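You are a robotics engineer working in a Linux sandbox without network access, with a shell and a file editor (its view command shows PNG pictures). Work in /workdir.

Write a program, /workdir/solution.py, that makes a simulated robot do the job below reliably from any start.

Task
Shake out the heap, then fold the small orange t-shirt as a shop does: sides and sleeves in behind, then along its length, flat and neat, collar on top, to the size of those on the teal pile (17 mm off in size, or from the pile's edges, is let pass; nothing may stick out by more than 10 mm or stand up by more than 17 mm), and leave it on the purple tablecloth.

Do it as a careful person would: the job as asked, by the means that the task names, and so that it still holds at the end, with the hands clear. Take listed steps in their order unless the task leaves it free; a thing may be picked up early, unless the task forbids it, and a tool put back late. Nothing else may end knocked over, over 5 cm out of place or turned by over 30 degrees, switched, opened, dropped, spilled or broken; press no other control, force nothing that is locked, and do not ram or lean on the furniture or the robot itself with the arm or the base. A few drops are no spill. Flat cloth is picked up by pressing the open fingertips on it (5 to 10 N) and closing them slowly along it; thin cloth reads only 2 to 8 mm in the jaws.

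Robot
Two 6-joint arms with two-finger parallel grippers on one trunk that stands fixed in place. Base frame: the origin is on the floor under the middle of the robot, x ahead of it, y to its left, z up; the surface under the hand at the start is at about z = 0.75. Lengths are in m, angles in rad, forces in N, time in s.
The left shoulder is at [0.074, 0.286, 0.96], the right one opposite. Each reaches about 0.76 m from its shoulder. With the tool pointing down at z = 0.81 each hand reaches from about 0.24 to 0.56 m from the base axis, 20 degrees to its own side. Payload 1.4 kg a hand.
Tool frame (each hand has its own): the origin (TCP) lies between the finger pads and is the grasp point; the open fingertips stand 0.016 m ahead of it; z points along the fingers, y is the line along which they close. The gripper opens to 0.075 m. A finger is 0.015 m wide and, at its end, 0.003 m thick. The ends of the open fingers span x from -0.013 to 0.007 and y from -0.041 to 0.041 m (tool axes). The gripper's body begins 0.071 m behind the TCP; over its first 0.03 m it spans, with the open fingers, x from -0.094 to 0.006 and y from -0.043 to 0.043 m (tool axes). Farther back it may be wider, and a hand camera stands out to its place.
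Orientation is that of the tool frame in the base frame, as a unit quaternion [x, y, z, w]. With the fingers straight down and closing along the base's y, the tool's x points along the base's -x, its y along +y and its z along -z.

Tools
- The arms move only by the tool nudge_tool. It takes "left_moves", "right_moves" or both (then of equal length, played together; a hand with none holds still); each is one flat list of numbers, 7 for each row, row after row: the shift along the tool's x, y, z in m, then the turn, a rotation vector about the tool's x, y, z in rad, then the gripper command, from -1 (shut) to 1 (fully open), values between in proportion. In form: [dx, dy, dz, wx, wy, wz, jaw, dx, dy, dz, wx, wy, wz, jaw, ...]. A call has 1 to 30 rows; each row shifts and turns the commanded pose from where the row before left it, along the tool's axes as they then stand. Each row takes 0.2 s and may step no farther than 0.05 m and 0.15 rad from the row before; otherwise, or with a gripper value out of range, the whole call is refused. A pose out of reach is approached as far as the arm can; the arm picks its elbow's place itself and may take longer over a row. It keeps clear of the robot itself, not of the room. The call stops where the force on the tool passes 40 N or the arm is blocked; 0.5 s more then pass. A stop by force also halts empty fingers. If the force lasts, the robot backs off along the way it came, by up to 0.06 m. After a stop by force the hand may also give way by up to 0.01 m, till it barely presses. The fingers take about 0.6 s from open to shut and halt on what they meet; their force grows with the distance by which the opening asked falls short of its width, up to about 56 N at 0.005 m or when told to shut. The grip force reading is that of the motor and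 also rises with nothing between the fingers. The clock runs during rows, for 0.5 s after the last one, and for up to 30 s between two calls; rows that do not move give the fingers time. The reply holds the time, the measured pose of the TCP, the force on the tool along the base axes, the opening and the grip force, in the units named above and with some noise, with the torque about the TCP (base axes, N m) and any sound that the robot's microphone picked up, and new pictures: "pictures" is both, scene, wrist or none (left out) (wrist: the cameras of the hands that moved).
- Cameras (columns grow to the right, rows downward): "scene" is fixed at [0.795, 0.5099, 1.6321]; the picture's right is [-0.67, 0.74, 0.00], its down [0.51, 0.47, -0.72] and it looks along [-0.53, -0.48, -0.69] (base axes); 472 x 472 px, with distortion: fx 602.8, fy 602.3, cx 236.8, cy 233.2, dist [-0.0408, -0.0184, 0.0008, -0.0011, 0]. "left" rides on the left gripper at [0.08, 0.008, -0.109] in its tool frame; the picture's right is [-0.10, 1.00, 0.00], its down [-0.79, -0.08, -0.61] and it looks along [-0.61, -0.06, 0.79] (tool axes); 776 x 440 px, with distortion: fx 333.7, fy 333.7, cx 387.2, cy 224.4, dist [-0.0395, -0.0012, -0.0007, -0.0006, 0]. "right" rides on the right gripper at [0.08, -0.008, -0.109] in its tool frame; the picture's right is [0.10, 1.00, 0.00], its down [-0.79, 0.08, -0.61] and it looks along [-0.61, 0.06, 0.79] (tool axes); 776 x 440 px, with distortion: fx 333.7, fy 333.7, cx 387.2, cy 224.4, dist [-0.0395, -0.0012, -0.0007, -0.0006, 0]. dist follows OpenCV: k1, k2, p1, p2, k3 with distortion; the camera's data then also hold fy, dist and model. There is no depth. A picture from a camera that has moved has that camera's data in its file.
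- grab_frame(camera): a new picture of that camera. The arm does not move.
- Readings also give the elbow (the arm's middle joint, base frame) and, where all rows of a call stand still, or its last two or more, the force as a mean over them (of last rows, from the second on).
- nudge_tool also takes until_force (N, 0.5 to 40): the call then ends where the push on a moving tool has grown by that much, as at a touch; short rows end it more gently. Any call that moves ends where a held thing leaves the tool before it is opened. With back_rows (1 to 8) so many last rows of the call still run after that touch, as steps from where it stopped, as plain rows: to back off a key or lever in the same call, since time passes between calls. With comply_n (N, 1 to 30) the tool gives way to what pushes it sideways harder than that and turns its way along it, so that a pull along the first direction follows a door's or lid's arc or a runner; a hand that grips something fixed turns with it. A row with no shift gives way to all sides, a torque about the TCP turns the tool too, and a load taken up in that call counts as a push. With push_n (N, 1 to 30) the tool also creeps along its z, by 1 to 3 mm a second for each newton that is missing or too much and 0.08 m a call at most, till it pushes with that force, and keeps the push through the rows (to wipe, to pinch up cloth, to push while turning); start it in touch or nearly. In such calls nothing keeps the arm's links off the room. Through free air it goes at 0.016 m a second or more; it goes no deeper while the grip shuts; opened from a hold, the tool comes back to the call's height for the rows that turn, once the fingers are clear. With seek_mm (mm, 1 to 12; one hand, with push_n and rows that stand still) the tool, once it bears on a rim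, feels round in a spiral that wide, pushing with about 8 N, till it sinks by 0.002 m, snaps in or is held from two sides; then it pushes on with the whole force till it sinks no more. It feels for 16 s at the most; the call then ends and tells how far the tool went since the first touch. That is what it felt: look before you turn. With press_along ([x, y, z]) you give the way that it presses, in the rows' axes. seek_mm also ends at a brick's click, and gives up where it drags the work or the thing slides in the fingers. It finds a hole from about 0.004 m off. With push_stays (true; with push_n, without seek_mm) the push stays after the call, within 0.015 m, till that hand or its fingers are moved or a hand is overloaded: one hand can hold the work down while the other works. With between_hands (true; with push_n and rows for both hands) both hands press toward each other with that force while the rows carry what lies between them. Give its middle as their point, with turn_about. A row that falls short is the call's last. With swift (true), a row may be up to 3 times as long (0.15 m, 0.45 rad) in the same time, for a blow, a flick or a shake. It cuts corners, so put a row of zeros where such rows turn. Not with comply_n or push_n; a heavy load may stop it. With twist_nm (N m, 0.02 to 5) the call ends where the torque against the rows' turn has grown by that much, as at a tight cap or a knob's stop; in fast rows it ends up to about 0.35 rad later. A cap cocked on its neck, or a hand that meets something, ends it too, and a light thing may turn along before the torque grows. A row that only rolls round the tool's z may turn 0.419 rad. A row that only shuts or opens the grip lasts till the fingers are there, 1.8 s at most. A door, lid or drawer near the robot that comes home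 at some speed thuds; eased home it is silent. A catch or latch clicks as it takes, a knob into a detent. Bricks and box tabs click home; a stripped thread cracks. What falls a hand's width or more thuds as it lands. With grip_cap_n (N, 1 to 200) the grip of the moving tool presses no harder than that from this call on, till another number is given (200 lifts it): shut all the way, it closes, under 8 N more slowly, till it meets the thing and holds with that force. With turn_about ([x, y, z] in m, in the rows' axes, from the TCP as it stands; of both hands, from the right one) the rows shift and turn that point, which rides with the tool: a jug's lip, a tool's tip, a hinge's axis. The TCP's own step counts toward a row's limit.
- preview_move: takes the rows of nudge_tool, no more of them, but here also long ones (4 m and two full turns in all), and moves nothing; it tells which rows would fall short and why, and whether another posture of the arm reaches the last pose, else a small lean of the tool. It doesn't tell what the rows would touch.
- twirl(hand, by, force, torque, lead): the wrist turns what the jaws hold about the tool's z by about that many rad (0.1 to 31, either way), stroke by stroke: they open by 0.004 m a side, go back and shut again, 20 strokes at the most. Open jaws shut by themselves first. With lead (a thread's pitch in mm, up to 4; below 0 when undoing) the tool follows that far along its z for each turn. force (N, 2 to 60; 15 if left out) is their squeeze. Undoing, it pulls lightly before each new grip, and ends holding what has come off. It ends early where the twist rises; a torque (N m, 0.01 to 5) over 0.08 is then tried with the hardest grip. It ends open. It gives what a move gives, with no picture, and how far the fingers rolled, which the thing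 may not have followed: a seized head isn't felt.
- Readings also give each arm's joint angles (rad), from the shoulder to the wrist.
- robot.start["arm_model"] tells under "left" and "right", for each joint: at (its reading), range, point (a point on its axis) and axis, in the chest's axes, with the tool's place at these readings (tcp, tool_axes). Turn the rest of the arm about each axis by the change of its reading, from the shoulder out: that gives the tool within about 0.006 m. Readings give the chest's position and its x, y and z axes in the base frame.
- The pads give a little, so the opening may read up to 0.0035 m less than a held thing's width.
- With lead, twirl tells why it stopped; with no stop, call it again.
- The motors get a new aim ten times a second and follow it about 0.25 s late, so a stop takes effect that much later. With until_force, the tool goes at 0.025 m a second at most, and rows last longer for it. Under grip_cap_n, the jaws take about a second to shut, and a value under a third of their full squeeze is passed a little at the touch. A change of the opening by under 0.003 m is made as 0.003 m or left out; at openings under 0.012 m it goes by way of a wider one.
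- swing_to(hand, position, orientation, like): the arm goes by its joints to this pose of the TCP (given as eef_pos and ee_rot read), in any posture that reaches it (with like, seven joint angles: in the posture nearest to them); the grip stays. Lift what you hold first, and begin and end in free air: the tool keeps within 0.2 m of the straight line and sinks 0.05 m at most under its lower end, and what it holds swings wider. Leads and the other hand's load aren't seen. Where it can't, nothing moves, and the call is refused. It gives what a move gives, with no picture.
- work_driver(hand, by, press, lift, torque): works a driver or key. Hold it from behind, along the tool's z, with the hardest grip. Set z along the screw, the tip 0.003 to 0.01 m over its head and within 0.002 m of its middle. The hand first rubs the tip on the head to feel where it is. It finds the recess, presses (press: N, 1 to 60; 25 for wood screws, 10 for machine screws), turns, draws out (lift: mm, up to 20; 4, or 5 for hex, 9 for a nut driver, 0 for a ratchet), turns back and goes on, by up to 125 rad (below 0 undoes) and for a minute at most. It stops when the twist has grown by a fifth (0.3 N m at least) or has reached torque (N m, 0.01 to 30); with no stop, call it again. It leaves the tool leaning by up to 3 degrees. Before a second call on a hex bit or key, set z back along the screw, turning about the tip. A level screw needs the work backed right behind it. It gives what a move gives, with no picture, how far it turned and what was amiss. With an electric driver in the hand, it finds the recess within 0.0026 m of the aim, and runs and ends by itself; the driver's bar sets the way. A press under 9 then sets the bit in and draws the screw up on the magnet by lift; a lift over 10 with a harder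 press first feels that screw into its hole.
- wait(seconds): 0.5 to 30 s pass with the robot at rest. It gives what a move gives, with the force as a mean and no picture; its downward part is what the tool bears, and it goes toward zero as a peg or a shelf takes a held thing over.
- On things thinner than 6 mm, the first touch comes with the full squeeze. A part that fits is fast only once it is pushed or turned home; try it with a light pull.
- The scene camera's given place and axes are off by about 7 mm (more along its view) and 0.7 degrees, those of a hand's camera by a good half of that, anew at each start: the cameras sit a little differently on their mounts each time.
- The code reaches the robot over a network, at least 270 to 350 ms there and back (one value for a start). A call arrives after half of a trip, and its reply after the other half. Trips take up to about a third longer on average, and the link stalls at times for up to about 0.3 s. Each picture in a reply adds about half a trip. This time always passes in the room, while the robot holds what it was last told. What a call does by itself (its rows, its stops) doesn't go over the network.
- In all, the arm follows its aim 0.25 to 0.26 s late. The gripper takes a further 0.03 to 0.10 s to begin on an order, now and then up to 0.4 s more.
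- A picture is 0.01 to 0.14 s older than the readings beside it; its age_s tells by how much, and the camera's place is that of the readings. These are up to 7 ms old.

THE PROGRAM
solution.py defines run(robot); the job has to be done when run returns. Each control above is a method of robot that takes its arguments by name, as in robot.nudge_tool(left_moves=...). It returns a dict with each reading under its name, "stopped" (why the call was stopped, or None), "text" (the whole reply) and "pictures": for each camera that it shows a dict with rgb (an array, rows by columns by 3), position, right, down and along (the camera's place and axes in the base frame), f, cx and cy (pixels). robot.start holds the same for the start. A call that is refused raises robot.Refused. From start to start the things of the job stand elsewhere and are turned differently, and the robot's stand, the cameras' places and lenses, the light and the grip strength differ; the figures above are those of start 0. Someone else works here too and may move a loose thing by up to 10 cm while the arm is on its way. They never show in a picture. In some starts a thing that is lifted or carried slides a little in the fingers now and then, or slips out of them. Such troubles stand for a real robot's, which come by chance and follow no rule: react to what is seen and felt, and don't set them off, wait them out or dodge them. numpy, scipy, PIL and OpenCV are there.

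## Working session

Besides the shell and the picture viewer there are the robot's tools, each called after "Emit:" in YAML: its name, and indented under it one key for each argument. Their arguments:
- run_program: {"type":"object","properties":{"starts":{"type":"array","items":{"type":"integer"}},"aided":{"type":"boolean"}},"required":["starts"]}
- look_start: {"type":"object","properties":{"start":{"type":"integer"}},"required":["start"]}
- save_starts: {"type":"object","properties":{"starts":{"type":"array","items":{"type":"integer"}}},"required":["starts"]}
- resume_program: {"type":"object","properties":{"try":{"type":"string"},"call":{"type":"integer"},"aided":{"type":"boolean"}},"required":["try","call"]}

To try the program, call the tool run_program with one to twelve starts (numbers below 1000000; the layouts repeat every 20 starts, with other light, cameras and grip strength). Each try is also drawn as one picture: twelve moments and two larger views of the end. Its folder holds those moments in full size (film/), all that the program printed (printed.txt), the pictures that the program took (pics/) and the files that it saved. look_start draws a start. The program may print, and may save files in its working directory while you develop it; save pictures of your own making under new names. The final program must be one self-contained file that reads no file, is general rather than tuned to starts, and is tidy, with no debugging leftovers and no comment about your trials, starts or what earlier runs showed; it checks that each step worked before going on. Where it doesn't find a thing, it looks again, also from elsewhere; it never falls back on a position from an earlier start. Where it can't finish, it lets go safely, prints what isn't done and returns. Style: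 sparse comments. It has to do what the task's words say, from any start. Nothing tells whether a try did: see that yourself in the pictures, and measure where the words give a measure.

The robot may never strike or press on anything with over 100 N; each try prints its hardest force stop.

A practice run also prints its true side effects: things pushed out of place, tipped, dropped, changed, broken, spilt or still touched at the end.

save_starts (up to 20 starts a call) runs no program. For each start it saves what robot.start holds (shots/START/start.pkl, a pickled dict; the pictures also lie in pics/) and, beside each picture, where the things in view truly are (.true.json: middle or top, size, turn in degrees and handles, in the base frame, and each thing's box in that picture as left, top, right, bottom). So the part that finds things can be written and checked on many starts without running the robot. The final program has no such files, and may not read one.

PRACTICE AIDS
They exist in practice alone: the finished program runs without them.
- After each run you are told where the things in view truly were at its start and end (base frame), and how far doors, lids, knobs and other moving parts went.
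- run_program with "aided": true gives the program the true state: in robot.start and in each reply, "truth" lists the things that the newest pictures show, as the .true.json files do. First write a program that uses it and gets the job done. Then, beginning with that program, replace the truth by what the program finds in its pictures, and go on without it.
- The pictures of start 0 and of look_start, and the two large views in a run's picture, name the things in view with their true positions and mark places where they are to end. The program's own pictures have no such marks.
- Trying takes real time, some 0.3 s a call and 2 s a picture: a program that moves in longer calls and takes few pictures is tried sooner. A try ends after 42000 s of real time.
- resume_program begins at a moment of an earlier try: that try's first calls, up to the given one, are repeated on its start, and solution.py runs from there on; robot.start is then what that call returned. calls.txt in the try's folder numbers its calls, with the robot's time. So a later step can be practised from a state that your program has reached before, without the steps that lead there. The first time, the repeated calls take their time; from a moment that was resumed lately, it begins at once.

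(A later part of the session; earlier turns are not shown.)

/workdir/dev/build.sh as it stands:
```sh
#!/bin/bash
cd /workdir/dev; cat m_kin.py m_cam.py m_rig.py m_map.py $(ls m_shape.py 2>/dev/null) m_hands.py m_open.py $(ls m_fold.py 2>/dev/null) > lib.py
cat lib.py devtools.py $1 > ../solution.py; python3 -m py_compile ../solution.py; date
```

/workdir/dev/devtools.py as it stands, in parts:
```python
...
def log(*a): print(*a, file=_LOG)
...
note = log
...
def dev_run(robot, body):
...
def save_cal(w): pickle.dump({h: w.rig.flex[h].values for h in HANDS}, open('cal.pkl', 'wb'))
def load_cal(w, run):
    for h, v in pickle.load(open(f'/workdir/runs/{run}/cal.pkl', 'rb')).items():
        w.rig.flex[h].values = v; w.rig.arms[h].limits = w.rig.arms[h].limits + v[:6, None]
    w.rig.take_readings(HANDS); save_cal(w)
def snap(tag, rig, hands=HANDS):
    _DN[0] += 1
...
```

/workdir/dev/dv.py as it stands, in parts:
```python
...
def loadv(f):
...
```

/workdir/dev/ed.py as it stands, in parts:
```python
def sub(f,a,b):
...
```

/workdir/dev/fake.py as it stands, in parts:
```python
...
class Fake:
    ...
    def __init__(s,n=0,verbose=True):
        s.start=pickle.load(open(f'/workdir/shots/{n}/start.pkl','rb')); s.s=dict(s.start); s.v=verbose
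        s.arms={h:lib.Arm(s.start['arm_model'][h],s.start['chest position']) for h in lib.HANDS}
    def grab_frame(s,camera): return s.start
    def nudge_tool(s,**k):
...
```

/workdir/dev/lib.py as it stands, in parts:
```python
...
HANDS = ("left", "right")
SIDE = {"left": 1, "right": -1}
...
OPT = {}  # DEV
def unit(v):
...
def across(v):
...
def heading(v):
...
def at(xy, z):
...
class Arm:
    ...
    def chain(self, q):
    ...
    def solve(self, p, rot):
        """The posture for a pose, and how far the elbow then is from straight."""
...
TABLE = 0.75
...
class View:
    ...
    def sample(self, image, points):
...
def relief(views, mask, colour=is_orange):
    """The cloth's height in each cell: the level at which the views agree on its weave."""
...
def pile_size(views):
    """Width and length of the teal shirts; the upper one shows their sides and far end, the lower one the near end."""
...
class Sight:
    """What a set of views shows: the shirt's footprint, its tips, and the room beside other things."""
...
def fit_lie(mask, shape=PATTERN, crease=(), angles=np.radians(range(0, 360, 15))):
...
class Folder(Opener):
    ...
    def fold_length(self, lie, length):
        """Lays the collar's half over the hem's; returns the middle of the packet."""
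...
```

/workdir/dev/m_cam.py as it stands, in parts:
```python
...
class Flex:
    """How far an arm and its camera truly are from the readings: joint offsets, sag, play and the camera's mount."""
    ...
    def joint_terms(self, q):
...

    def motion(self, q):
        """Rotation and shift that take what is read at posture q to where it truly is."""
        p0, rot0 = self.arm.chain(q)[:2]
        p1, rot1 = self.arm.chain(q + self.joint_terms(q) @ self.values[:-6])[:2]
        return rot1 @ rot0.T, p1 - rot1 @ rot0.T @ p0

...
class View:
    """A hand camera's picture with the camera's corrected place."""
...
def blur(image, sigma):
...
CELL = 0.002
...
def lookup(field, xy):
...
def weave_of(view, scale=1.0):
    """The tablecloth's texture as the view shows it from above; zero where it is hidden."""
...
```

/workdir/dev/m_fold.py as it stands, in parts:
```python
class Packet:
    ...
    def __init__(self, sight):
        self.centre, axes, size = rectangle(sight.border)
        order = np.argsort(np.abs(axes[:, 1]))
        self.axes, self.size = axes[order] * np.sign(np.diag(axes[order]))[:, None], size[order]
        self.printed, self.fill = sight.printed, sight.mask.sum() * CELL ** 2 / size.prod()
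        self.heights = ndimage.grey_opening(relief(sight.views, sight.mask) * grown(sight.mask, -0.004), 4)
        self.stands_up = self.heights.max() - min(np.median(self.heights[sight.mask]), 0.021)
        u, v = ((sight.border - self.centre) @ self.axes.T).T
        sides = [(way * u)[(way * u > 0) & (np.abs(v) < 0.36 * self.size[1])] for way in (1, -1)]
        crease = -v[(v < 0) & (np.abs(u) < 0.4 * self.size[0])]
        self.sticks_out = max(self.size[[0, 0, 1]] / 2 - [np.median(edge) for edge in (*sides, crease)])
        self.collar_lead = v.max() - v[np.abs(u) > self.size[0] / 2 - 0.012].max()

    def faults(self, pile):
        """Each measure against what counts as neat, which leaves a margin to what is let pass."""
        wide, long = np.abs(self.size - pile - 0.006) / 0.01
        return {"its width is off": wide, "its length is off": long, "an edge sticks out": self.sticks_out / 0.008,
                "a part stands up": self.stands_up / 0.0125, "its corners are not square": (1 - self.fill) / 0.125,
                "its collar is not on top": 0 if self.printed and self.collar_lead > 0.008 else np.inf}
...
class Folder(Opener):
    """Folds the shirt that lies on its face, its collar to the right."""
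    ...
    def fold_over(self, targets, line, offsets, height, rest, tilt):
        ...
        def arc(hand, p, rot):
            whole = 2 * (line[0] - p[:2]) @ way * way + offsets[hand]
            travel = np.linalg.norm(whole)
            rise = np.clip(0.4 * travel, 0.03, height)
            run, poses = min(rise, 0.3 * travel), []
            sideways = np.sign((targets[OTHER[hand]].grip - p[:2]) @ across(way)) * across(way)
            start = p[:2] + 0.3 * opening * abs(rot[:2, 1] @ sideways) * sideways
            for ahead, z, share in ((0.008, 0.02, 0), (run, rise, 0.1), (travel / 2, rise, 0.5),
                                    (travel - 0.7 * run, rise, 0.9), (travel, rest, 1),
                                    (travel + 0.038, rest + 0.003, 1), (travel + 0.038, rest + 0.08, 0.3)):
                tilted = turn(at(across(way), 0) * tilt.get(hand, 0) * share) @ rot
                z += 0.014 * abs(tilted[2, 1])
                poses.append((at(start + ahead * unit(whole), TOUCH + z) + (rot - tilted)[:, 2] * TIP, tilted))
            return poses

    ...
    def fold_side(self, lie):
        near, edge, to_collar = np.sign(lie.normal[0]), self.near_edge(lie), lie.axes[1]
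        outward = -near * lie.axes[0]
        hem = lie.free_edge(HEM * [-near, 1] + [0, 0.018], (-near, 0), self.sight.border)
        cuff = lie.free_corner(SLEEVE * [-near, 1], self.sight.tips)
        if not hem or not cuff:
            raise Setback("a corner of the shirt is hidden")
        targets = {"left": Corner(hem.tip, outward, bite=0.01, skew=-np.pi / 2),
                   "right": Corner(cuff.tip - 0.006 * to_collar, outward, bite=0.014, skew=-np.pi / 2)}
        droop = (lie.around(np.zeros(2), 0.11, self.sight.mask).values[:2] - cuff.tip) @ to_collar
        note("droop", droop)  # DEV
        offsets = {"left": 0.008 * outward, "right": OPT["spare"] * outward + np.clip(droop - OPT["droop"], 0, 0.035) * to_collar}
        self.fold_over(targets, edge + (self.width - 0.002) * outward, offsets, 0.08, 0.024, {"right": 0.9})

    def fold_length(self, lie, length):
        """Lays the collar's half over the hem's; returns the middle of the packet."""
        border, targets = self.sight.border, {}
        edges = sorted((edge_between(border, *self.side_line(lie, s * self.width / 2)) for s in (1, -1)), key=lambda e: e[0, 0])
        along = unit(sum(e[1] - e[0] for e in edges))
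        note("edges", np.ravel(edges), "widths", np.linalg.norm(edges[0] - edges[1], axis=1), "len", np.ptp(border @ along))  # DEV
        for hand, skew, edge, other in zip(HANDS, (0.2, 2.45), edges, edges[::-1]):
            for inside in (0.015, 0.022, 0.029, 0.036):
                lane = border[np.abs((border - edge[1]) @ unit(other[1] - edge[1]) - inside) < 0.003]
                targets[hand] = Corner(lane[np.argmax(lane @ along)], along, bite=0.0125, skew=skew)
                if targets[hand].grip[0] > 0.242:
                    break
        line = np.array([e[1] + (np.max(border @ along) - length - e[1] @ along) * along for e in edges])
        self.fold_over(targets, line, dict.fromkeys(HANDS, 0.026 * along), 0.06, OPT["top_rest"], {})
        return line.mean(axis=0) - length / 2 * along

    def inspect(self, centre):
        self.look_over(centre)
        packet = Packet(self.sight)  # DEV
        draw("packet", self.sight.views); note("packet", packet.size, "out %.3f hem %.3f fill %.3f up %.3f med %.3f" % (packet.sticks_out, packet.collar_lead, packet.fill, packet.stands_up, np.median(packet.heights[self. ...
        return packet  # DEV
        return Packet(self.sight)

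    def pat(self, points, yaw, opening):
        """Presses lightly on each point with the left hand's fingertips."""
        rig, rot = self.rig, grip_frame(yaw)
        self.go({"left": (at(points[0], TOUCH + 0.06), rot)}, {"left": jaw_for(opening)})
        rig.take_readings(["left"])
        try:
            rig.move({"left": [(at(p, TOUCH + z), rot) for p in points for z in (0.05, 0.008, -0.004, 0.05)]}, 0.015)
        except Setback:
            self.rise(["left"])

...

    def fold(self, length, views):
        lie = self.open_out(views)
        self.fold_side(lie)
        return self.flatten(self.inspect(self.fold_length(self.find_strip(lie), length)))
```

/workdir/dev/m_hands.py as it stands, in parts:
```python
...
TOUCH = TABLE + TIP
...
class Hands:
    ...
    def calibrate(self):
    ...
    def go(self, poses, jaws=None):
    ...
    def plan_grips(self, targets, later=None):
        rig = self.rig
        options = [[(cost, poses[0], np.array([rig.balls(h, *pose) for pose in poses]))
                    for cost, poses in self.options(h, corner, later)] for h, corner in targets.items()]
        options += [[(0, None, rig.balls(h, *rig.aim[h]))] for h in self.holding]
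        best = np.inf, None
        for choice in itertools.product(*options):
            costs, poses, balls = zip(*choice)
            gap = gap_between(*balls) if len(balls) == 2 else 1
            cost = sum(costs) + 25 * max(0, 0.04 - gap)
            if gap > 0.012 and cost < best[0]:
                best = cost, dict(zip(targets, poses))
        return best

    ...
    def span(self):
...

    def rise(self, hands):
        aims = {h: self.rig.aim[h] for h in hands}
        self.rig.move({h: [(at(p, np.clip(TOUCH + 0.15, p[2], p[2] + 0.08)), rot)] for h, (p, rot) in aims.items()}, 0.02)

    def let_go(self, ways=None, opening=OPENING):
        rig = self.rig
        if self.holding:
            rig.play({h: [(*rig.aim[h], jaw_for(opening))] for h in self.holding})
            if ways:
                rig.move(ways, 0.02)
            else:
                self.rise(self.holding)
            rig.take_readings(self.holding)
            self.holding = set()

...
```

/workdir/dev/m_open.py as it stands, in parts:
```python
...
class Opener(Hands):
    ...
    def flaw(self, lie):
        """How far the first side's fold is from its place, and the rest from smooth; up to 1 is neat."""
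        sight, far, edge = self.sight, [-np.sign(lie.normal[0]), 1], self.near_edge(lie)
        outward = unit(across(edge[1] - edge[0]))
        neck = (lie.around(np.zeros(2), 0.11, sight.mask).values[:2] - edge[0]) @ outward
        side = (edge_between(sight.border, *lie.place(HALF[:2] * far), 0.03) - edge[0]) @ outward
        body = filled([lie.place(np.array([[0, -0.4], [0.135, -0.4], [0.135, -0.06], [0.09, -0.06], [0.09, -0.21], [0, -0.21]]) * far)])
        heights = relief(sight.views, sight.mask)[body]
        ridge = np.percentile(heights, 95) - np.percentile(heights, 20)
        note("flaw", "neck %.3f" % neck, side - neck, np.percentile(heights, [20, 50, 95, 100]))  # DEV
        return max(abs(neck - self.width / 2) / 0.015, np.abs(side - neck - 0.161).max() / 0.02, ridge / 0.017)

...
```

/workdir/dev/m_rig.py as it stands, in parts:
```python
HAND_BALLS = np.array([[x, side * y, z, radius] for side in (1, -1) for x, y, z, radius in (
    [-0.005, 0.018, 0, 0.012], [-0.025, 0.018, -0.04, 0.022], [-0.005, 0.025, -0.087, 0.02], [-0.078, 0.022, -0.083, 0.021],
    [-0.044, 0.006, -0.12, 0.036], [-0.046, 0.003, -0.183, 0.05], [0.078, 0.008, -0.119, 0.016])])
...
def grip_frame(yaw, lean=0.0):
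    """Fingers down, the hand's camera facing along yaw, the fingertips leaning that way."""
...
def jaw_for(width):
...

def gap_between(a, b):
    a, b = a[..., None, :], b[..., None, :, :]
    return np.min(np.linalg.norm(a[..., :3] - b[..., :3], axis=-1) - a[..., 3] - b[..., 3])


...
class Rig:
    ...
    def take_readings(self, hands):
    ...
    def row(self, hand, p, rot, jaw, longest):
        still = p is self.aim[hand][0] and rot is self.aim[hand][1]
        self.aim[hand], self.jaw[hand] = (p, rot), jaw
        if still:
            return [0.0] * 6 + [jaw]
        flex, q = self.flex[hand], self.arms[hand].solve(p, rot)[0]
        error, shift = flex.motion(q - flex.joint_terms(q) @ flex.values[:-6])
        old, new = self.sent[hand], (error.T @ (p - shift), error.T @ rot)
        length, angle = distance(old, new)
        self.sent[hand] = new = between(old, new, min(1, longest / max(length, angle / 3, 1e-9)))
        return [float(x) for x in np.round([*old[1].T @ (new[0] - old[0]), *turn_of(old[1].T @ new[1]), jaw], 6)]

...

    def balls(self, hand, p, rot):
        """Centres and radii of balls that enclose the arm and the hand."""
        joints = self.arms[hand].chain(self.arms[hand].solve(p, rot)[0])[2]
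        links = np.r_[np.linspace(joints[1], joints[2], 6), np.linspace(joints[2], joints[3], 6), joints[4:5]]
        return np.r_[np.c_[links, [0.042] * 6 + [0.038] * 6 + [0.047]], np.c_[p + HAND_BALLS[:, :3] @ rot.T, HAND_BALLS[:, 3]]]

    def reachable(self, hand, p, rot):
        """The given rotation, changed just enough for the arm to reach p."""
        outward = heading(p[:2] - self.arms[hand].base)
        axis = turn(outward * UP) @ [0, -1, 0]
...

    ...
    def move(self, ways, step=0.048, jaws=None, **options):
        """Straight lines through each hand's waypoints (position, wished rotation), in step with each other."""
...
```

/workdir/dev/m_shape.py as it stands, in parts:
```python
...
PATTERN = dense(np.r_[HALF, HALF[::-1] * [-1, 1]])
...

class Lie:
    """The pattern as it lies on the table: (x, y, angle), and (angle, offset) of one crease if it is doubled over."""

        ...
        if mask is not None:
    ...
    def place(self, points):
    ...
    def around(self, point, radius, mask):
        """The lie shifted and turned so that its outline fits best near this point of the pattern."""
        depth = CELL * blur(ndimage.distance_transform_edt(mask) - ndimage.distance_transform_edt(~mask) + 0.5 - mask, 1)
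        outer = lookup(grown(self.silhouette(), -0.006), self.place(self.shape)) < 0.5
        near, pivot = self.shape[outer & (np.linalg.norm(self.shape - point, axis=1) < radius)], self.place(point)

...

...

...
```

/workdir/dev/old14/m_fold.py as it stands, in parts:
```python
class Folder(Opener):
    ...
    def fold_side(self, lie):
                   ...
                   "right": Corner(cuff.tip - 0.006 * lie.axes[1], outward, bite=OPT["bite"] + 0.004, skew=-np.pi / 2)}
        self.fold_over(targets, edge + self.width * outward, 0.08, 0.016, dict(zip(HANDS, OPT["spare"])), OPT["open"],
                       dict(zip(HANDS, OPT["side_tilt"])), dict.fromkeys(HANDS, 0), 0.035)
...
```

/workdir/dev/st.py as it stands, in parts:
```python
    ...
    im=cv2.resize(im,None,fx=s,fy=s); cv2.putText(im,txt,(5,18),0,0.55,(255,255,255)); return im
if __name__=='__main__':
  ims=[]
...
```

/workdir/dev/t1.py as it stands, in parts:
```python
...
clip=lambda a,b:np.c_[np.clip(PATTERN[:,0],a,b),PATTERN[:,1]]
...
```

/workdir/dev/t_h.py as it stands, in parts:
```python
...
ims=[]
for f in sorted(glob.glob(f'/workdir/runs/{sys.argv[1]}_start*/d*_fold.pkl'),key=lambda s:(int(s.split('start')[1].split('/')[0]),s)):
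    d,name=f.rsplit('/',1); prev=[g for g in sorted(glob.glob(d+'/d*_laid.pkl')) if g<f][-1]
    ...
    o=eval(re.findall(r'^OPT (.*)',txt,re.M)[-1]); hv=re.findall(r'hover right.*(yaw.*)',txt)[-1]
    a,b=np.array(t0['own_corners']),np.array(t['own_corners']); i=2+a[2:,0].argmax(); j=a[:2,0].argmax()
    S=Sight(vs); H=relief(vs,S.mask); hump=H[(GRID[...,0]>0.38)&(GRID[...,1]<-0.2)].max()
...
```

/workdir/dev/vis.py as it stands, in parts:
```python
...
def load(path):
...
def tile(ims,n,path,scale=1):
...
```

View /workdir/pics/b.png

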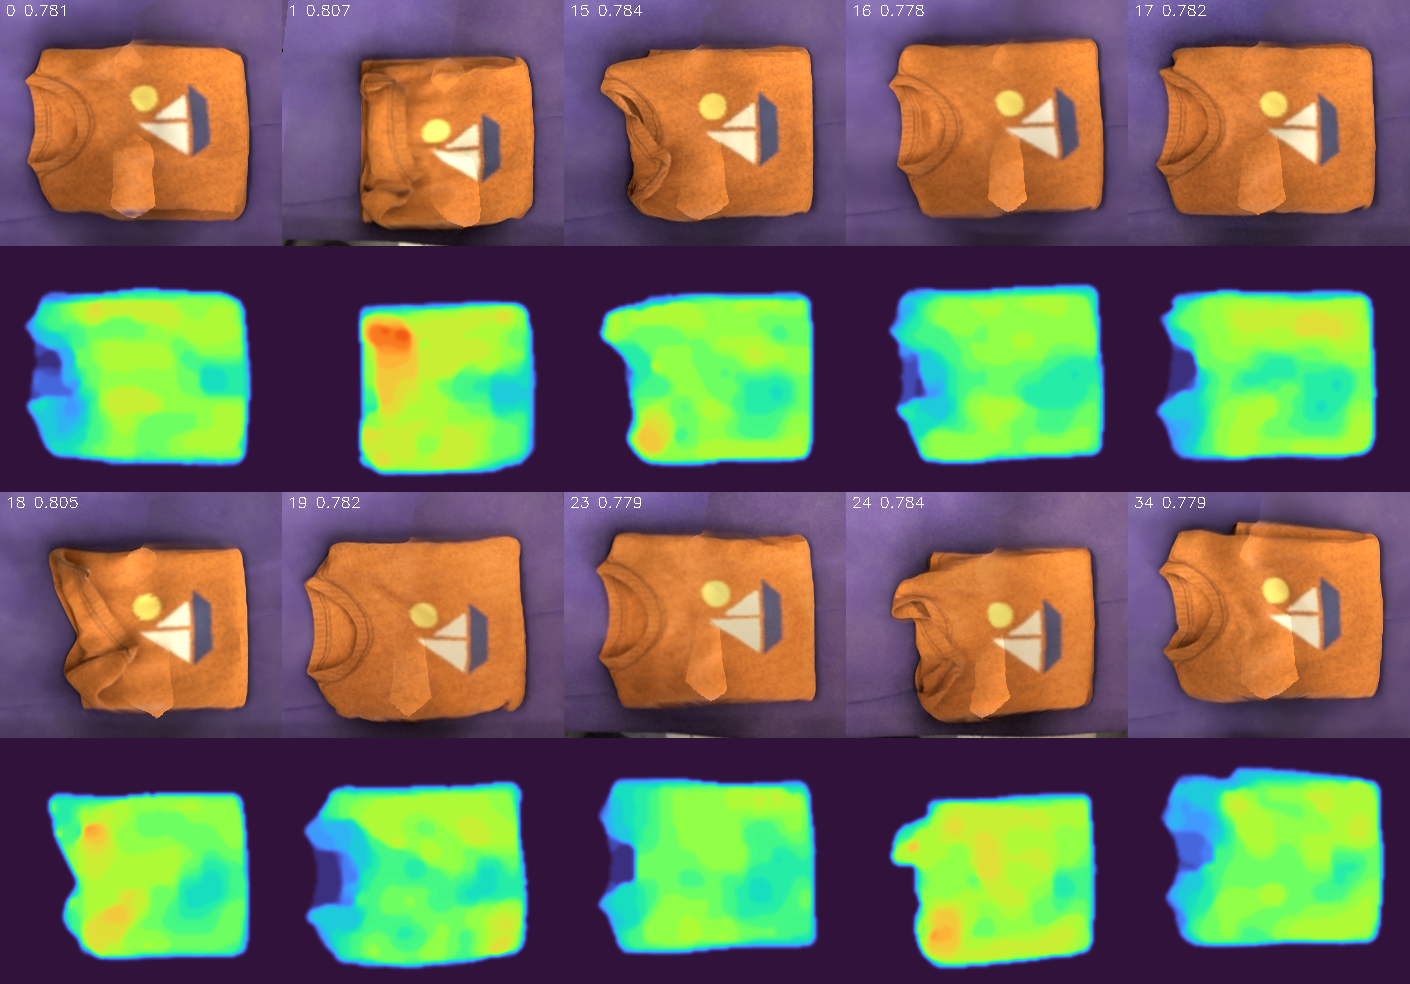

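View /workdir/pics/a.png

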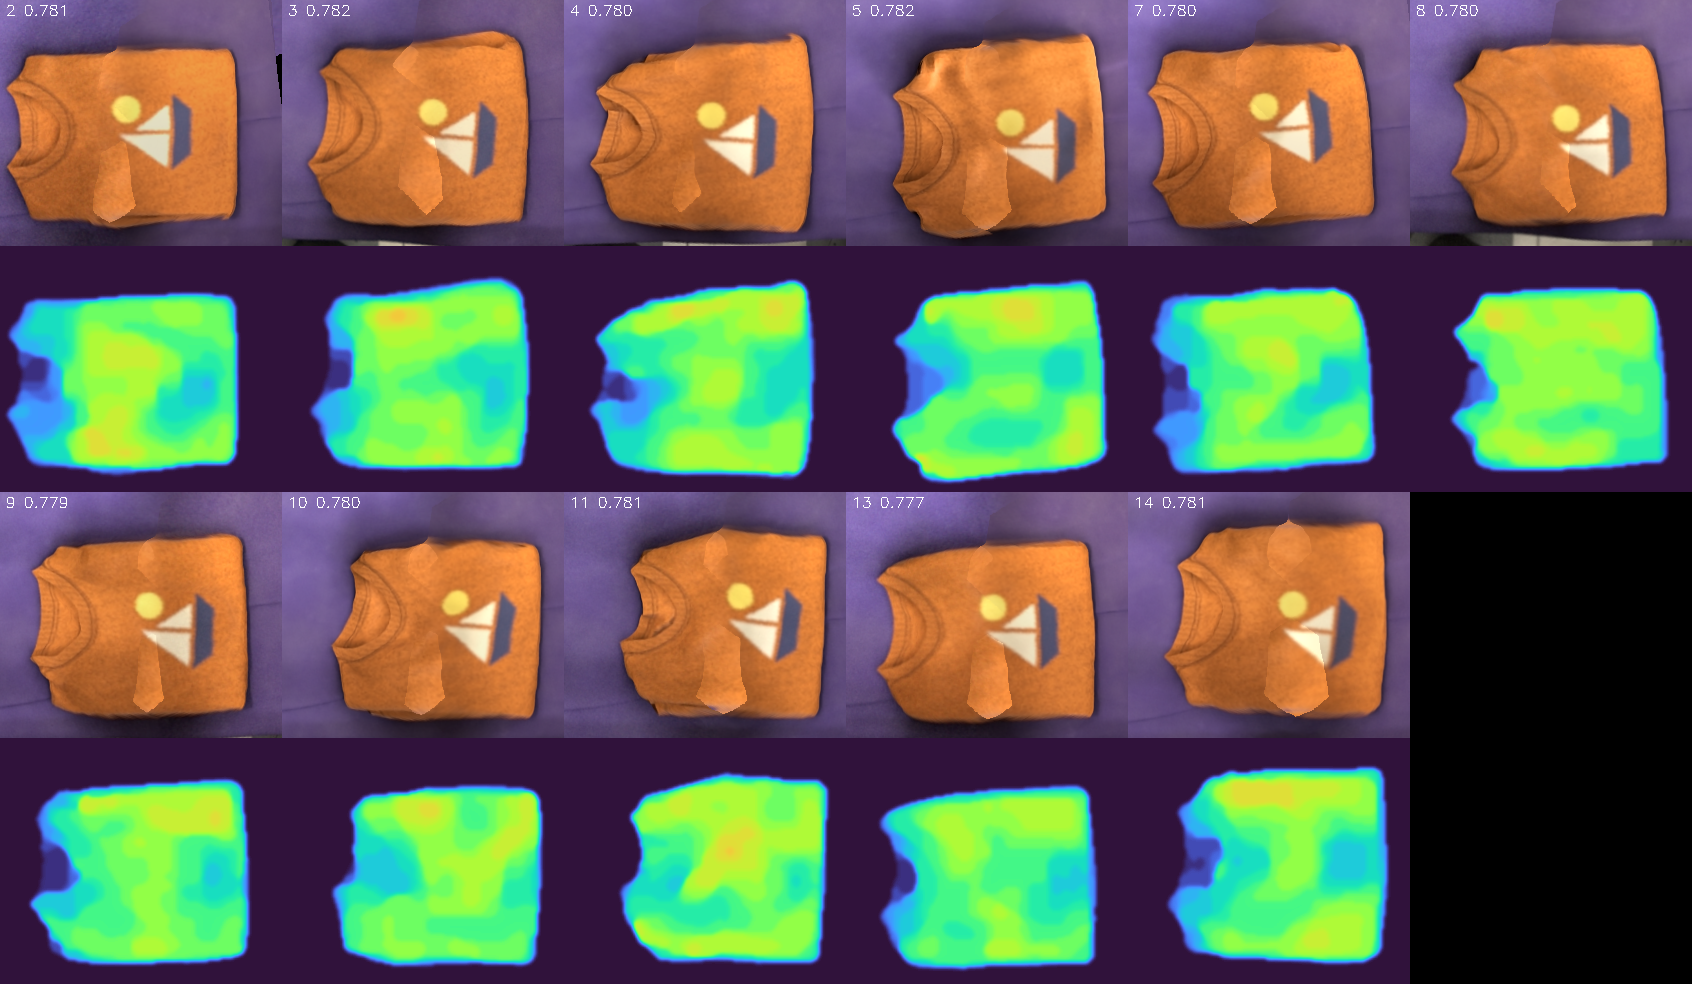

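```bash
cd /workdir/dev; mkdir -p old18; cp m_*.py old18/; cat > /tmp/e.py <<'EOF'
from ed import *
sub('m_cam.py','''    def motion(self, q):
''','''    def as_read(self, q):
        return q - self.joint_terms(q) @ self.values[:-6]

    def motion(self, q):
''')
sub('m_rig.py','''        flex, q = self.flex[hand], self.arms[hand].solve(p, rot)[0]
        error, shift = flex.motion(q - flex.joint_terms(q) @ flex.values[:-6])
''','''        flex = self.flex[hand]
        error, shift = flex.motion(flex.as_read(self.arms[hand].solve(p, rot)[0]))
''')
span('m_rig.py','    def balls(','    def reachable(','''    def balls(self, hand, p, rot):
        """The arm as it truly stands, and as its readings have it; the robot guards itself by the latter."""
        arm = self.arms[hand]
        q = arm.solve(p, rot)[0]
        return np.array([enclosing_balls(arm, q), enclosing_balls(arm, self.flex[hand].as_read(q))])

''')
sub('m_rig.py','''def gap_between(a, b):
''','''def enclosing_balls(arm, q):
    p, rot, joints, _ = arm.chain(q)
    links = np.r_[np.linspace(joints[1], joints[2], 6), np.linspace(joints[2], joints[3], 6), joints[4:5]]
    return np.r_[np.c_[links, [0.042] * 6 + [0.038] * 6 + [0.047]], np.c_[p + HAND_BALLS[:, :3] @ rot.T, HAND_BALLS[:, 3]]]


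def gap_between(a, b):
''')
sub('fake.py',"for h in lib.HANDS}\n    def grab","for h in lib.HANDS}; s.flex={h:lib.Flex(s.arms[h]) for h in lib.HANDS}\n    def grab")
sub('m_hands.py','if gap > 0.012 and','if gap > 0.017 and')
span('m_hands.py','    def rise(','    def let_go(','''    def rise(self, hands):
        rig, ways = self.rig, {}
        for hand in hands:
            p, rot = rig.aim[hand]
            ways[hand] = [(at(p + [0, 0.03 * SIDE[hand], 0], np.clip(TOUCH + 0.15, p[2], p[2] + 0.08)), rot)]
        rig.move(ways, 0.02)

''')
sub('m_open.py','abs(neck - self.width / 2) / 0.015','abs(neck - self.width / 2) / 0.012')
sub('m_fold.py','start = p[:2] + 0.3 * opening','start = p[:2] + OPT["inward"] * opening')
sub('m_fold.py','np.clip(droop - OPT["droop"], 0, 0.035)','np.clip(droop - OPT["droop"], 0, 0.02)')
sub('m_fold.py','edge + (self.width - 0.002) * outward','edge + self.width * outward')
sub('m_fold.py','for inside in (0.015, 0.022, 0.029, 0.036):','for inside in np.arange(OPT["inside"], 0.04, 0.006):')
sub('m_fold.py','''        self.collar_lead = v.max() - v[np.abs(u) > self.size[0] / 2 - 0.012].max()
''','''        self.collar_lead = v.max() - v[np.abs(u) > self.size[0] / 2 - 0.012].max()
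        self.crease = self.centre - self.size[1] / 2 * self.axes[1]
        neck = self.crease + (self.size[1] - 0.011) * self.axes[1]
        lie = Lie(PATTERN, [*neck, heading(self.axes[0])]).around(np.zeros(2), 0.08, sight.mask)
        collar = lie.place(PATTERN[np.linalg.norm(PATTERN, axis=1) < 0.08])
        self.collar_miss = np.sqrt(np.mean(lookup(depth_in(sight.mask), collar) ** 2))
''')
sub('m_shape.py','''        depth = CELL * blur(ndimage.distance_transform_edt(mask) - ndimage.distance_transform_edt(~mask) + 0.5 - mask, 1)
''','''        depth = depth_in(mask)
''')
sub('m_shape.py','''class Lie:
''','''def depth_in(mask):
    return CELL * blur(ndimage.distance_transform_edt(mask) - ndimage.distance_transform_edt(~mask) + 0.5 - mask, 1)


class Lie:
''')
sub('m_fold.py','"out %.3f hem %.3f fill %.3f up %.3f med %.3f" % (packet.sticks_out, packet.collar_lead,','"out %.3f lead %.3f col %.4f fill %.3f up %.3f med %.3f" % (packet.sticks_out, packet.collar_lead, packet.collar_miss,')
span('m_fold.py','    def pat(','    def fold(','''    def trace(self, way, rot, opening):
        """Takes the left hand's fingertips through these spots (place, height) on the packet."""
        self.go({"left": (at(way[0][0], TOUCH + 0.07), rot)}, {"left": jaw_for(opening)})
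        self.rig.take_readings(["left"])
        try:
            self.rig.move({"left": [(at(p, TOUCH + z), rot) for p, z in way]}, 0.015)
        except Setback:
            self.rise(["left"])

    def pat(self, packet, points, opening):
        way = [(p, z) for p in points for z in (0.05, 0.008, -0.004, 0.05)]
        self.trace(way, grip_frame(heading(-packet.axes[1])), opening)

    def stroke(self, packet, lanes):
        """Smooths the top layer towards the collar."""
        h = OPT["stroke"]
        way = [(packet.crease + [lane, along] @ packet.axes, z) for lane in lanes
               for along, z in ((0.085, 0.07), (0.095, h), (0.25, h), (0.26, 0.07))]
        self.trace(way, grip_frame(heading(-packet.axes[1]), OPT["lean"]), 0.075)

    def flatten(self, packet):
        self.pat(packet, [packet.crease + [s, 0.025] @ packet.axes for s in (-0.013, 0.013, -0.04, 0.04)], 0.075)
        packet = self.inspect(packet.centre)
        for _ in range(3):
            humps = packet.humps(0.027)
            if packet.stands_up < 0.0105 or not humps:
                break
            self.pat(packet, humps, 0.018)
            packet = self.inspect(packet.centre)
        return packet

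''')
sub('devtools.py','''    w.rig.take_readings(HANDS); save_cal(w)
''','''    weaves = [weave_of(v) for v in load_views(f'/workdir/runs/{run}/d01_look.pkl')]
    w.rig.weave = np.float32(sum(weaves) / np.maximum(np.count_nonzero(weaves, axis=0), 1))
    w.rig.take_readings(HANDS); save_cal(w)
def load_views(f):
    vs = []
    for d in pickle.load(open(f, 'rb'))[0]:
        v = View.__new__(View); v.__dict__.update(d); v.rgb = cv2.imdecode(d['rgb'], 1); v.free = np.unpackbits(d['free']).reshape(v.rgb.shape[:2]); v.grey = blur(np.log(v.rgb.mean(axis=2) + 8), 0.7); vs.append(v)
    return vs
''')
EOF
PYTHONPATH=. python3 /tmp/e.py
cat > e11.py <<'EOF'
def options(k,attempt=0):
    OPT.update(rounds=16, patient=6, open=0.029, droop=0.09, spare=0.026, top_rest=0.038, inward=0.15, inside=0.010, stroke=0.019, lean=-0.26)
def body(robot,k):
    options(k)
    w=Folder(robot); v=w.calibrate(); save_cal(w); pile=pile_size(v); w.width=pile[0]-0.006; note('pile',*pile)
    p=w.fold(pile[1],v); w.stroke(p,[0,0.04,-0.04])
def run(robot): dev_run(robot,body)
EOF
./build.sh e11.py; E=e11.py python3 t1.py 4 "" 2>&1 | tail -32 | cut -c1-200; for k in 1 18 24 15 26; do echo == $k; grep -n -B1 -E '\-> d.._(fold|packet)|^again' ../runs/017_start$k/log.txt | grep -E 'd.._' | tr '\n' ' '; python3 - <<EOF
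import pickle,glob
for f in sorted(glob.glob('/workdir/runs/017_start$k/d*_[fp][oa]*.pkl')):
    n=pickle.load(open(f,'rb'))[2]; print(f.split('/')[-1],open('/workdir/runs/017_start$k/calls.txt').read().split('\n')[n-1],end=' | ')
EOF
done
```

```text
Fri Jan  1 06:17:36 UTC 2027
  hover left [0.231 0.02 ] [0. 0.] 1 yaw -73 out 107 lean -10
  hover right [ 0.53  -0.146] [0. 0.] 1 yaw -34 out -34 lean 10
lengthwise [ 0.165 -0.052  0.155 -0.42 ] 0.342 0.342
  hang 0.342 0.342
look 1.0 creased True print False open 0 0.96 [ 0.41  -0.42   3.222 -0.08   0.18 ]
  hover left [ 0.518 -0.007] [0. 0.] 1 yaw -75 out 95 lean 27
  hover right [ 0.569 -0.337] [0. 0.] 1 yaw 95 out -85 lean 0
lengthwise [-0.165 -0.052 -0.14  -0.42 ] 0.343 0.334
  hang 0.343 0.343
look 1.0 creased True print True open 0 0.96 [ 0.41  -0.42   3.222 -0.08   0.18 ]
  hover left [ 0.481 -0.011] [0. 0.] 1 yaw 75 out 95 lean -10
  hover right [ 0.515 -0.369] [0. 0.] 1 yaw -85 out -85 lean 0
lengthwise [-0.109 -0.026 -0.102 -0.42 ] 0.368 0.36
  hang 0.368 0.368
look 1.0 creased True print False open 0 0.79 [ 0.33  -0.27   3.142 -0.003  0.097]
flaw neck 0.096 [0.155 0.159] [0.022 0.022 0.022 0.022]
droop 0.1069549856531868
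  hover left [0.476 0.132] [0. 0.] 1 yaw -90 out 0 lean 0
  hover right [ 0.566 -0.158] [0. 0.] 1 yaw -90 out 0 lean -20
  widths [0.002, 0.002]
again 1.0 [ 0.328 -0.27   3.139]
strip 0
edges [ 0.236  0.15   0.236 -0.24   0.422  0.15   0.422 -0.24 ] widths [0.186 0.186] len 0.4280000001032073
  hover left [ 0.248 -0.246] [0. 0.] 1 yaw -79 out -90 lean 38
  hover right [ 0.41  -0.244] [0. 0.] 1 yaw 50 out -90 lean 10
  widths [0.002, 0.002]
packet [0.191 0.231] out 0.003 lead 0.000 col 0.0049 fill 0.994 up 0.020 med 0.022 0 1
packet [0.191 0.231] out 0.003 lead 0.000 col 0.0049 fill 0.994 up 0.020 med 0.022 0 1
packet [0.191 0.231] out 0.003 lead 0.000 col 0.0049 fill 0.994 up 0.020 med 0.022 0 1
packet [0.191 0.231] out 0.003 lead 0.000 col 0.0049 fill 0.994 up 0.020 med 0.022 0 1
packet [0.191 0.231] out 0.003 lead 0.000 col 0.0049 fill 0.994 up 0.020 med 0.022 0 1
28.30108565
== 1
411:   -> d15_fold 445:   -> d16_packet 467:   -> d17_packet 490:   -> d18_packet 513:   -> d19_packet 536:   -> d20_packet d15_fold.pkl 255 604.3 s grab_frame | d16_packet.pkl 276 647.2 s grab_frame | d17_packet.pkl 290 687.8 s grab_frame | d18_packet.pkl 305 739.5 s grab_frame | d19_packet.pkl 320 791.9 s grab_frame | d20_packet.pkl 335 841.1 s grab_frame | == 18
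215:   -> d08_fold 512:   -> d20_fold 546:   -> d21_packet 568:   -> d22_packet 591:   -> d23_packet 614:   -> d24_packet 637:   -> d25_packet d08_fold.pkl 126 287.8 s grab_frame | d20_fold.pkl 308 713.9 s grab_frame | d21_packet.pkl 329 757.3 s grab_frame | d22_packet.pkl 343 797.9 s grab_frame | d23_packet.pkl 358 849.0 s grab_frame | d24_packet.pkl 373 898.6 s grab_frame | d25_packet.pkl 388 947.2 s grab_frame | == 24
218:   -> d08_fold 252:   -> d09_packet 274:   -> d10_packet 297:   -> d11_packet 320:   -> d12_packet 343:   -> d13_packet d08_fold.pkl 128 310.2 s grab_frame | d09_packet.pkl 149 361.9 s grab_frame | d10_packet.pkl 163 402.7 s grab_frame | d11_packet.pkl 178 452.8 s grab_frame | d12_packet.pkl 193 504.0 s grab_frame | d13_packet.pkl 208 554.3 s grab_frame | == 15
214:   -> d08_fold 467:   -> d18_fold 502:   -> d19_packet 524:   -> d20_packet 547:   -> d21_packet 570:   -> d22_packet 592:   -> d23_packet d08_fold.pkl 125 297.4 s grab_frame | d18_fold.pkl 281 682.5 s grab_frame | d19_packet.pkl 303 732.8 s grab_frame | d20_packet.pkl 317 773.7 s grab_frame | d21_packet.pkl 332 824.5 s grab_frame | d22_packet.pkl 347 874.6 s grab_frame | d23_packet.pkl 361 918.2 s grab_frame | == 26
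217:   -> d08_fold d08_fold.pkl 128 300.4 s grab_frame | 
```

```bash
cd /workdir/dev; cat > e12.py <<'EOF'
def body(robot,k):
    OPT.update(rounds=16, patient=6, open=0.029, droop=0.09, spare=0.026, top_rest=0.038, inward=0.15, inside=0.010, stroke=0.019, lean=-0.26)
    w=Folder(robot); load_cal(w,'017_start24'); w.width=0.178
    w.sight=Sight(load_views('/workdir/runs/017_start24/d08_fold.pkl'))
    shape = np.c_[np.clip(PATTERN[:, 0], -w.width / 2, w.width / 2), PATTERN[:, 1]]
    lie = fit_lie(w.sight.mask, shape, angles=np.pi + np.linspace(-0.6, 0.6, 9))
    p=w.inspect(w.fold_length(lie,0.2285))
    w.pat(p, [p.crease + [s, 0.025] @ p.axes for s in (-0.013, 0.013, -0.04, 0.04)], 0.075); p=w.inspect(p.centre)
    w.stroke(p,[0]); p=w.inspect(p.centre)
    w.stroke(p,[0.035,-0.035]); p=w.inspect(p.centre)
def run(robot): dev_run(robot,body)
EOF
./build.sh e12.py
cat > v7.py <<'EOF'
from st import *
import sys
def panel(f,X=(0.2,0.47),Y=(-0.065,0.245),r=0.0011,txt=''):
    vs,t,n=loadv(f); S=Sight(vs); H=relief(vs,S.mask)
    xx,yy=np.meshgrid(np.arange(X[1],X[0],-r),np.arange(Y[1],Y[0],-r),indexing='ij'); xy=np.dstack([xx,yy]); h=lookup(blur(H,1),xy); P=np.dstack([xy,TABLE+h]); tot=w=0
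    for v in vs[2:]:
        d_=v.position-P; k=v.sample(cv2.erode(np.pad(v.free[1:-1,1:-1],1),np.ones((9,9))),P)*(d_[...,2]/np.linalg.norm(d_,axis=2))**60; c=v.sample(v.rgb,P); m=(k>0)&(h>0.003)
        if m.any(): tot=tot+k[...,None]*c*np.array([215,125,60])/np.median(c[m],axis=0); w=w+k[...,None]
    im=np.clip(tot/(w+1e-30),0,255).astype(np.uint8); cv2.putText(im,txt+(' %.3f'%t['top_z'] if t else ''),(5,15),0,0.5,(255,255,255))
    hm=cv2.applyColorMap(np.clip(h/0.05*255,0,255).astype(np.uint8),cv2.COLORMAP_TURBO)[...,::-1]
    return im,hm
if __name__=='__main__':
    ims=[]
    for g in sys.argv[3:]:
        for f in sorted(glob.glob('/workdir/runs/'+g+'.pkl')):
            im,hm=panel(f,txt=f.split('start')[1][:-4].replace('_packet',''),r=0.0013); ims.append(np.concatenate([im,hm],0) if sys.argv[2]=='h' else im)
    tile(ims,int(sys.argv[1]),A,1)
EOF
```

```text
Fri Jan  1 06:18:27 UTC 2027
```

Emit:
resume_program:
  try: "017_start24"
  call: 128
  aided: true

```text
start 24: the program ran to its end; ended at 485 s after 62 calls; force stops 0; side effects: none; picture: runs/018_start24/film.png
truly, at the start (base frame, m): purple tablecloth top [0.48, -0.14, 0.75], turned -90.0 degrees; small orange t-shirt middle [0.375, 0.148, 0.784], its own corners (two of the hem, then the upper outer ends) [[0.305, 0.14, 0.752], [0.363, 0.151, 0.751], [0.409, 0.051, 0.751], [0.323, 0.224, 0.751]], the middle of its top edge [0.463, 0.126, 0.752], 19% lying open
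truly, at the end (base frame, m): purple tablecloth top [0.48, -0.14, 0.75], turned -90.0 degrees; small orange t-shirt middle [0.318, 0.215, 0.765], its own corners (two of the hem, then the upper outer ends) [[0.279, 0.161, 0.751], [0.339, 0.152, 0.758], [0.266, 0.291, 0.764], [0.368, 0.304, 0.768]], the middle of its top edge [0.322, 0.258, 0.752], 28% lying open
```

```bash
cd /workdir/dev; grep -E '^packet|hover|SETBACK|Error|widths' ../runs/018_start24/log.txt; grep -E '^#(3[4-9]|4[7-9]|5[0-2]) ' ../runs/018_start24/log.txt | cut -c1-220; sed -i 's/Y=(-0.065,0.245),r=0.0011/Y=(-0.065,0.34),r=0.0011/' v7.py; python3 v7.py 4 h '018_start24/d*_packet'
```

```text
edges [ 0.231  0.15   0.243 -0.24   0.399  0.157  0.41  -0.233] widths [0.168 0.167] len 0.4395637701673026
  hover left [ 0.256 -0.246] [-0.002 -0.012] 0.87 yaw -77 out -88 lean 38
  hover right [ 0.4   -0.252] [0.002 0.002] 0.94 yaw 52 out -88 lean 0
  widths [0.0024, 0.0031]
packet [0.181 0.24 ] out 0.003 lead 0.019 col 0.0024 fill 0.909 up 0.015 med 0.026 0.787 0.752
packet [0.181 0.248] out 0.003 lead 0.019 col 0.0022 fill 0.905 up 0.015 med 0.024 0.785 0.752
packet [0.178 0.219] out 0.004 lead 0.013 col 0.0042 fill 0.912 up 0.029 med 0.026 0.808 0.752
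packet [0.177 0.235] out 0.006 lead 0.005 col 0.0045 fill 0.934 up 0.027 med 0.026 0.8 0.752
#34 [  268|   0.0] grab_  camera=left taken
#35 [  269|   0.0] grab_  camera=right taken
#36 [  277| 411.9] nudge  left_moves=27 | l [0.308 0.058 0.837] F=[0.5, 0.6, 0.8] w=74.9 g=0.0
#37 [  303| 416.2] nudge  left_moves=17 | l [0.308 0.23  0.832] F=[-0.4, 0.0, -1.6] w=74.9 g=0.1
#38 [  308| 423.3] nudge  left_moves=30 right_moves=30 | l [0.288 0.24  0.993] F=[0.9, -1.0, -1.3] w=0.0 g=46.0 | r [ 0.28  -0.108  1.023] F=[-2.8, -1.1, -2.1] w=0.0 g=45.2
#39 [  310| 425.4] nudge  left_moves=6 right_moves=6 | l [0.276 0.244 1.019] F=[0.2, -0.8, -1.1] w=0.0 g=46.0 | r [ 0.272 -0.063  1.022] F=[-0.5, -1.7, -0.9] w=0.0 g=44.6
#47 [  323|   0.0] grab_  camera=left taken
#48 [  324|   0.0] grab_  camera=right taken
#49 [  332| 449.0] nudge  left_moves=28 | l [0.345 0.117 0.835] F=[-1.5, 2.1, 0.9] w=75.0 g=0.0
#50 [  359| 456.0] nudge  left_moves=30 | l [0.275 0.124 0.816] F=[0.7, -1.0, 1.9] w=75.0 g=0.1
#51 [  384| 460.0] nudge  left_moves=16 | l [0.278 0.291 0.834] F=[-0.6, -0.4, -2.6] w=75.0 g=0.1
#52 [  389| 467.0] nudge  left_moves=30 right_moves=30 | l [0.288 0.29  0.991] F=[0.3, -0.8, -1.1] w=0.0 g=45.7 | r [ 0.293 -0.077  1.024] F=[-2.9, -1.4, -2.2] w=0.0 g=45.2
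```

View /workdir/pics/a.png

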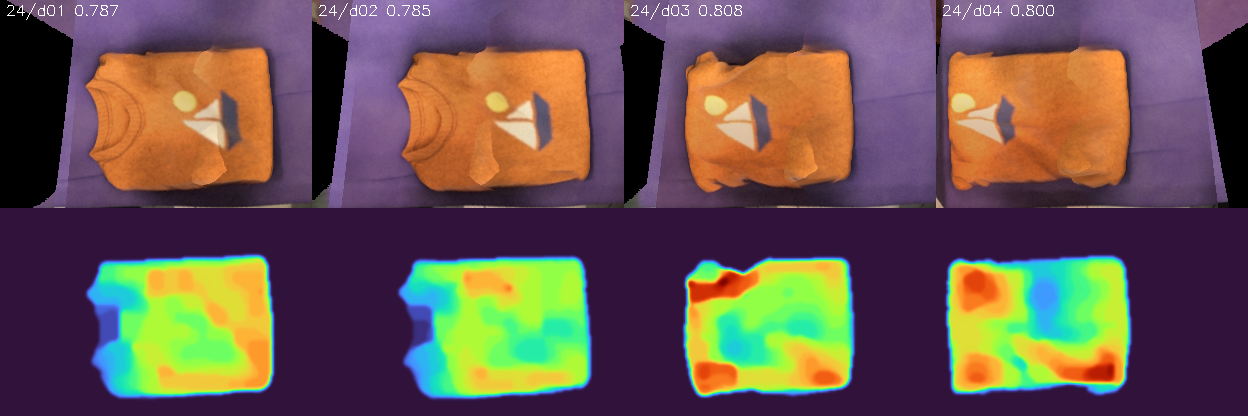

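```bash
cd /workdir/dev; cat > t_len.py <<'EOF'
from dv import *
import re,sys
for d in sorted(glob.glob(f'/workdir/runs/{sys.argv[1]}_start*')):
    txt=open(d+'/log.txt').read()
    for part in txt.split('\nOPT ')[1:]:
        o=eval(part.split('\n')[0]); e=re.search(r'^edges (\[.*?\]) widths (\[.*?\]) len (\S+)',part,re.M); P=re.findall(r'^packet \[(\S+)\s+(\S+?)\s*\].* (\S+) (\S+)$',part,re.M)
        if not e or not P: continue
        fn=re.findall(r'-> (d\d+_fold)',part)[0]; pn=re.findall(r'-> (d\d+_packet)',part)
        vs,t,_=loadv(f'{d}/{fn}.pkl'); S=Sight(vs); t1=pickle.load(open(f'{d}/{pn[-1]}.pkl','rb'))[1]
        E=np.array(e[1][1:-1].split(),float).reshape(2,2,2); al=unit(sum(x[1]-x[0] for x in E))
        v=S.border@al; u=(S.border-E.mean((0,1)))@across(al); hem=np.median(v[(np.abs(u)<0.07)&(v<v.mean())])
        hv=re.findall(r'hover (?:left|right) \[(.*?)\]',part[e.end():])[:2]; g=np.array([h.split() for h in hv],float)
        print(d[-11:],o.get('top_rest'),'len %.3f medlen %.3f'%(float(e[3]),v.max()-hem),'true %.3f'%((np.array(t['neck'][:2])-np.mean(t['own_corners'][:2],0)[:2])@al),'gripw %.3f'%np.linalg.norm(g[0]-g[1]),'L',P[0][1],P[-1][1],'nz',P[0][3],P[-1][3],'neck travel %.3f'%(-(np.subtract(t1['neck'],t['neck'])[:2])@al),'neck-hem %.3f'%(-(np.array(t1['neck'][:2])-np.mean(t1['own_corners'][:2],0)[:2])@al))
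EOF
python3 t_len.py '01[67]' | sed 's/0\././g'; diff old16/m_fold.py old17/m_fold.py | head -40; grep -n 'along), 0.06\|line = np.array' ../runs/016_start2/*.py old16/m_fold.py old17/m_fold.py 2>/dev/null
```

```text
016_start10 .024 len .438 medlen .433 true .416 gripw .150 L .203 .231 nz .185] .207] neck travel .432 neck-hem .017
016_start11 .024 len .439 medlen .436 true .415 gripw .159 L .215 .219 nz .202] .202] neck travel .428 neck-hem .011
016_start13 .038 len .440 medlen .438 true .413 gripw .152 L .229 .239 nz .221] .225] neck travel .456 neck-hem .042
016_start14 .038 len .434 medlen .432 true .413 gripw .166 L .191 .241 nz .198] .205] neck travel .452 neck-hem .042
/016_start2 .038 len .438 medlen .433 true .418 gripw .151 L .252 .251 nz ] .226] neck travel .488 neck-hem .068
/016_start3 .024 len .432 medlen .430 true .412 gripw .158 L .235 .239 nz ] .207] neck travel .459 neck-hem .038
/016_start4 .018 len .434 medlen .431 true .418 gripw .162 L .245 .245 nz .233] .233] neck travel .467 neck-hem .047
/016_start5 .03 len .437 medlen .432 true .416 gripw .161 L .238 .236 nz .202] .206] neck travel .444 neck-hem .028
/016_start7 .03 len .439 medlen .433 true .413 gripw .154 L .246 .243 nz .218] .217] neck travel .470 neck-hem .052
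/016_start8 .038 len .444 medlen .438 true .415 gripw .153 L .233 .237 nz .204] .208] neck travel .445 neck-hem .032
/016_start9 .024 len .439 medlen .432 true .418 gripw .150 L .201 .242 nz .207] .229] neck travel .463 neck-hem .045
/017_start0 .038 len .442 medlen .441 true .421 gripw .142 L .203 .209 nz .78 .78 neck travel .390 neck-hem -.030
/017_start0 .038 len .440 medlen .433 true .428 gripw .141 L .241 .247 nz .754 .753 neck travel .482 neck-hem .056
/017_start1 .038 len .440 medlen .436 true .415 gripw .144 L .185 .191 nz .786 .781 neck travel .371 neck-hem -.046
017_start15 .038 len .439 medlen .435 true .418 gripw .140 L .206 .231 nz .782 .771 neck travel .433 neck-hem .015
017_start16 .038 len .441 medlen .433 true .418 gripw .148 L .195 .234 nz .783 .752 neck travel .448 neck-hem .029
017_start17 .038 len .437 medlen .433 true .422 gripw .138 L .207 .241 nz .779 .752 neck travel .468 neck-hem .047
017_start18 .046 len .436 medlen .435 true .418 gripw .144 L .204 .219 nz .784 .779 neck travel .395 neck-hem -.023
017_start19 .046 len .429 medlen .427 true .415 gripw .148 L .242 .242 nz .752 .752 neck travel .475 neck-hem .062
017_start23 .038 len .435 medlen .431 true .415 gripw .142 L .237 .239 nz .752 .752 neck travel .461 neck-hem .046
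017_start24 .038 len .440 medlen .434 true .419 gripw .135 L .195 .223 nz .793 .779 neck travel .422 neck-hem .003
017_start34 .038 len .447 medlen .436 true .419 gripw .154 L .195 .228 nz .771 .756 neck travel .446 neck-hem .026
017_start34 .046 len .443 medlen .433 true .416 gripw .149 L .211 .243 nz .786 .752 neck travel .474 neck-hem .057
10c10
<         self.printed = sight.printed
---
>         self.printed, self.fill = sight.printed, sight.mask.sum() * CELL ** 2 / size.prod()
12c12
<         self.top, self.level = self.heights.max(), np.median(self.heights[sight.mask])
---
>         self.stands_up = self.heights.max() - min(np.median(self.heights[sight.mask]), 0.021)
18a19,25
>     def faults(self, pile):
>         """Each measure against what counts as neat, which leaves a margin to what is let pass."""
>         wide, long = np.abs(self.size - pile - 0.006) / 0.01
>         return {"its width is off": wide, "its length is off": long, "an edge sticks out": self.sticks_out / 0.008,
>                 "a part stands up": self.stands_up / 0.0125, "its corners are not square": (1 - self.fill) / 0.125,
>                 "its collar is not on top": 0 if self.printed and self.collar_lead > 0.008 else np.inf}
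> 
34,35c41,42
<     def find_again(self, lie):
<         self.look_over(lie.place([0, -0.21]), 0.17)
---
>     def find_strip(self, lie):
>         self.look_over(lie.place([0, -0.21]), 0.18)
38c45
<         note("again", round(lie.match, 3), lie.values)  # DEV
---
>         note("again", round(lie.match, 3), lie.values); note('strip', SPY[0].shirt['top_z'])  # DEV
39a47,48
>         if lie.match < 0.9:
>             raise Setback("the sides did not stay folded in")
42,45c51,53
<     def fold_over(self, targets, line, height, rest, spare, opening, tilt, twist, sweep):
<         """Carries the corners to their mirror images in the line."""
<         rig = self.rig
<         normal = unit(across(line[1] - line[0]))
---
>     def fold_over(self, targets, line, offsets, height, rest, tilt):
>         """Carries the corners to their mirror images in the line, each shifted by its offset."""
>         normal, opening = unit(across(line[1] - line[0])), OPT["open"]
49c57,58
<             travel = 2 * (line[0] - p[:2]) @ way - spare[hand]
../runs/016_start2/solution.py:1196:        line = np.array([e[1] + (top - self.length - e[1] @ along) * along for e in edges])
old16/m_fold.py:97:        line = np.array([e[1] + (top - self.length - e[1] @ along) * along for e in edges])
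old17/m_fold.py:105:        line = np.array([e[1] + (np.max(border @ along) - length - e[1] @ along) * along for e in edges])
old17/m_fold.py:106:        self.fold_over(targets, line, dict.fromkeys(HANDS, 0.026 * along), 0.06, OPT["top_rest"], {})
```

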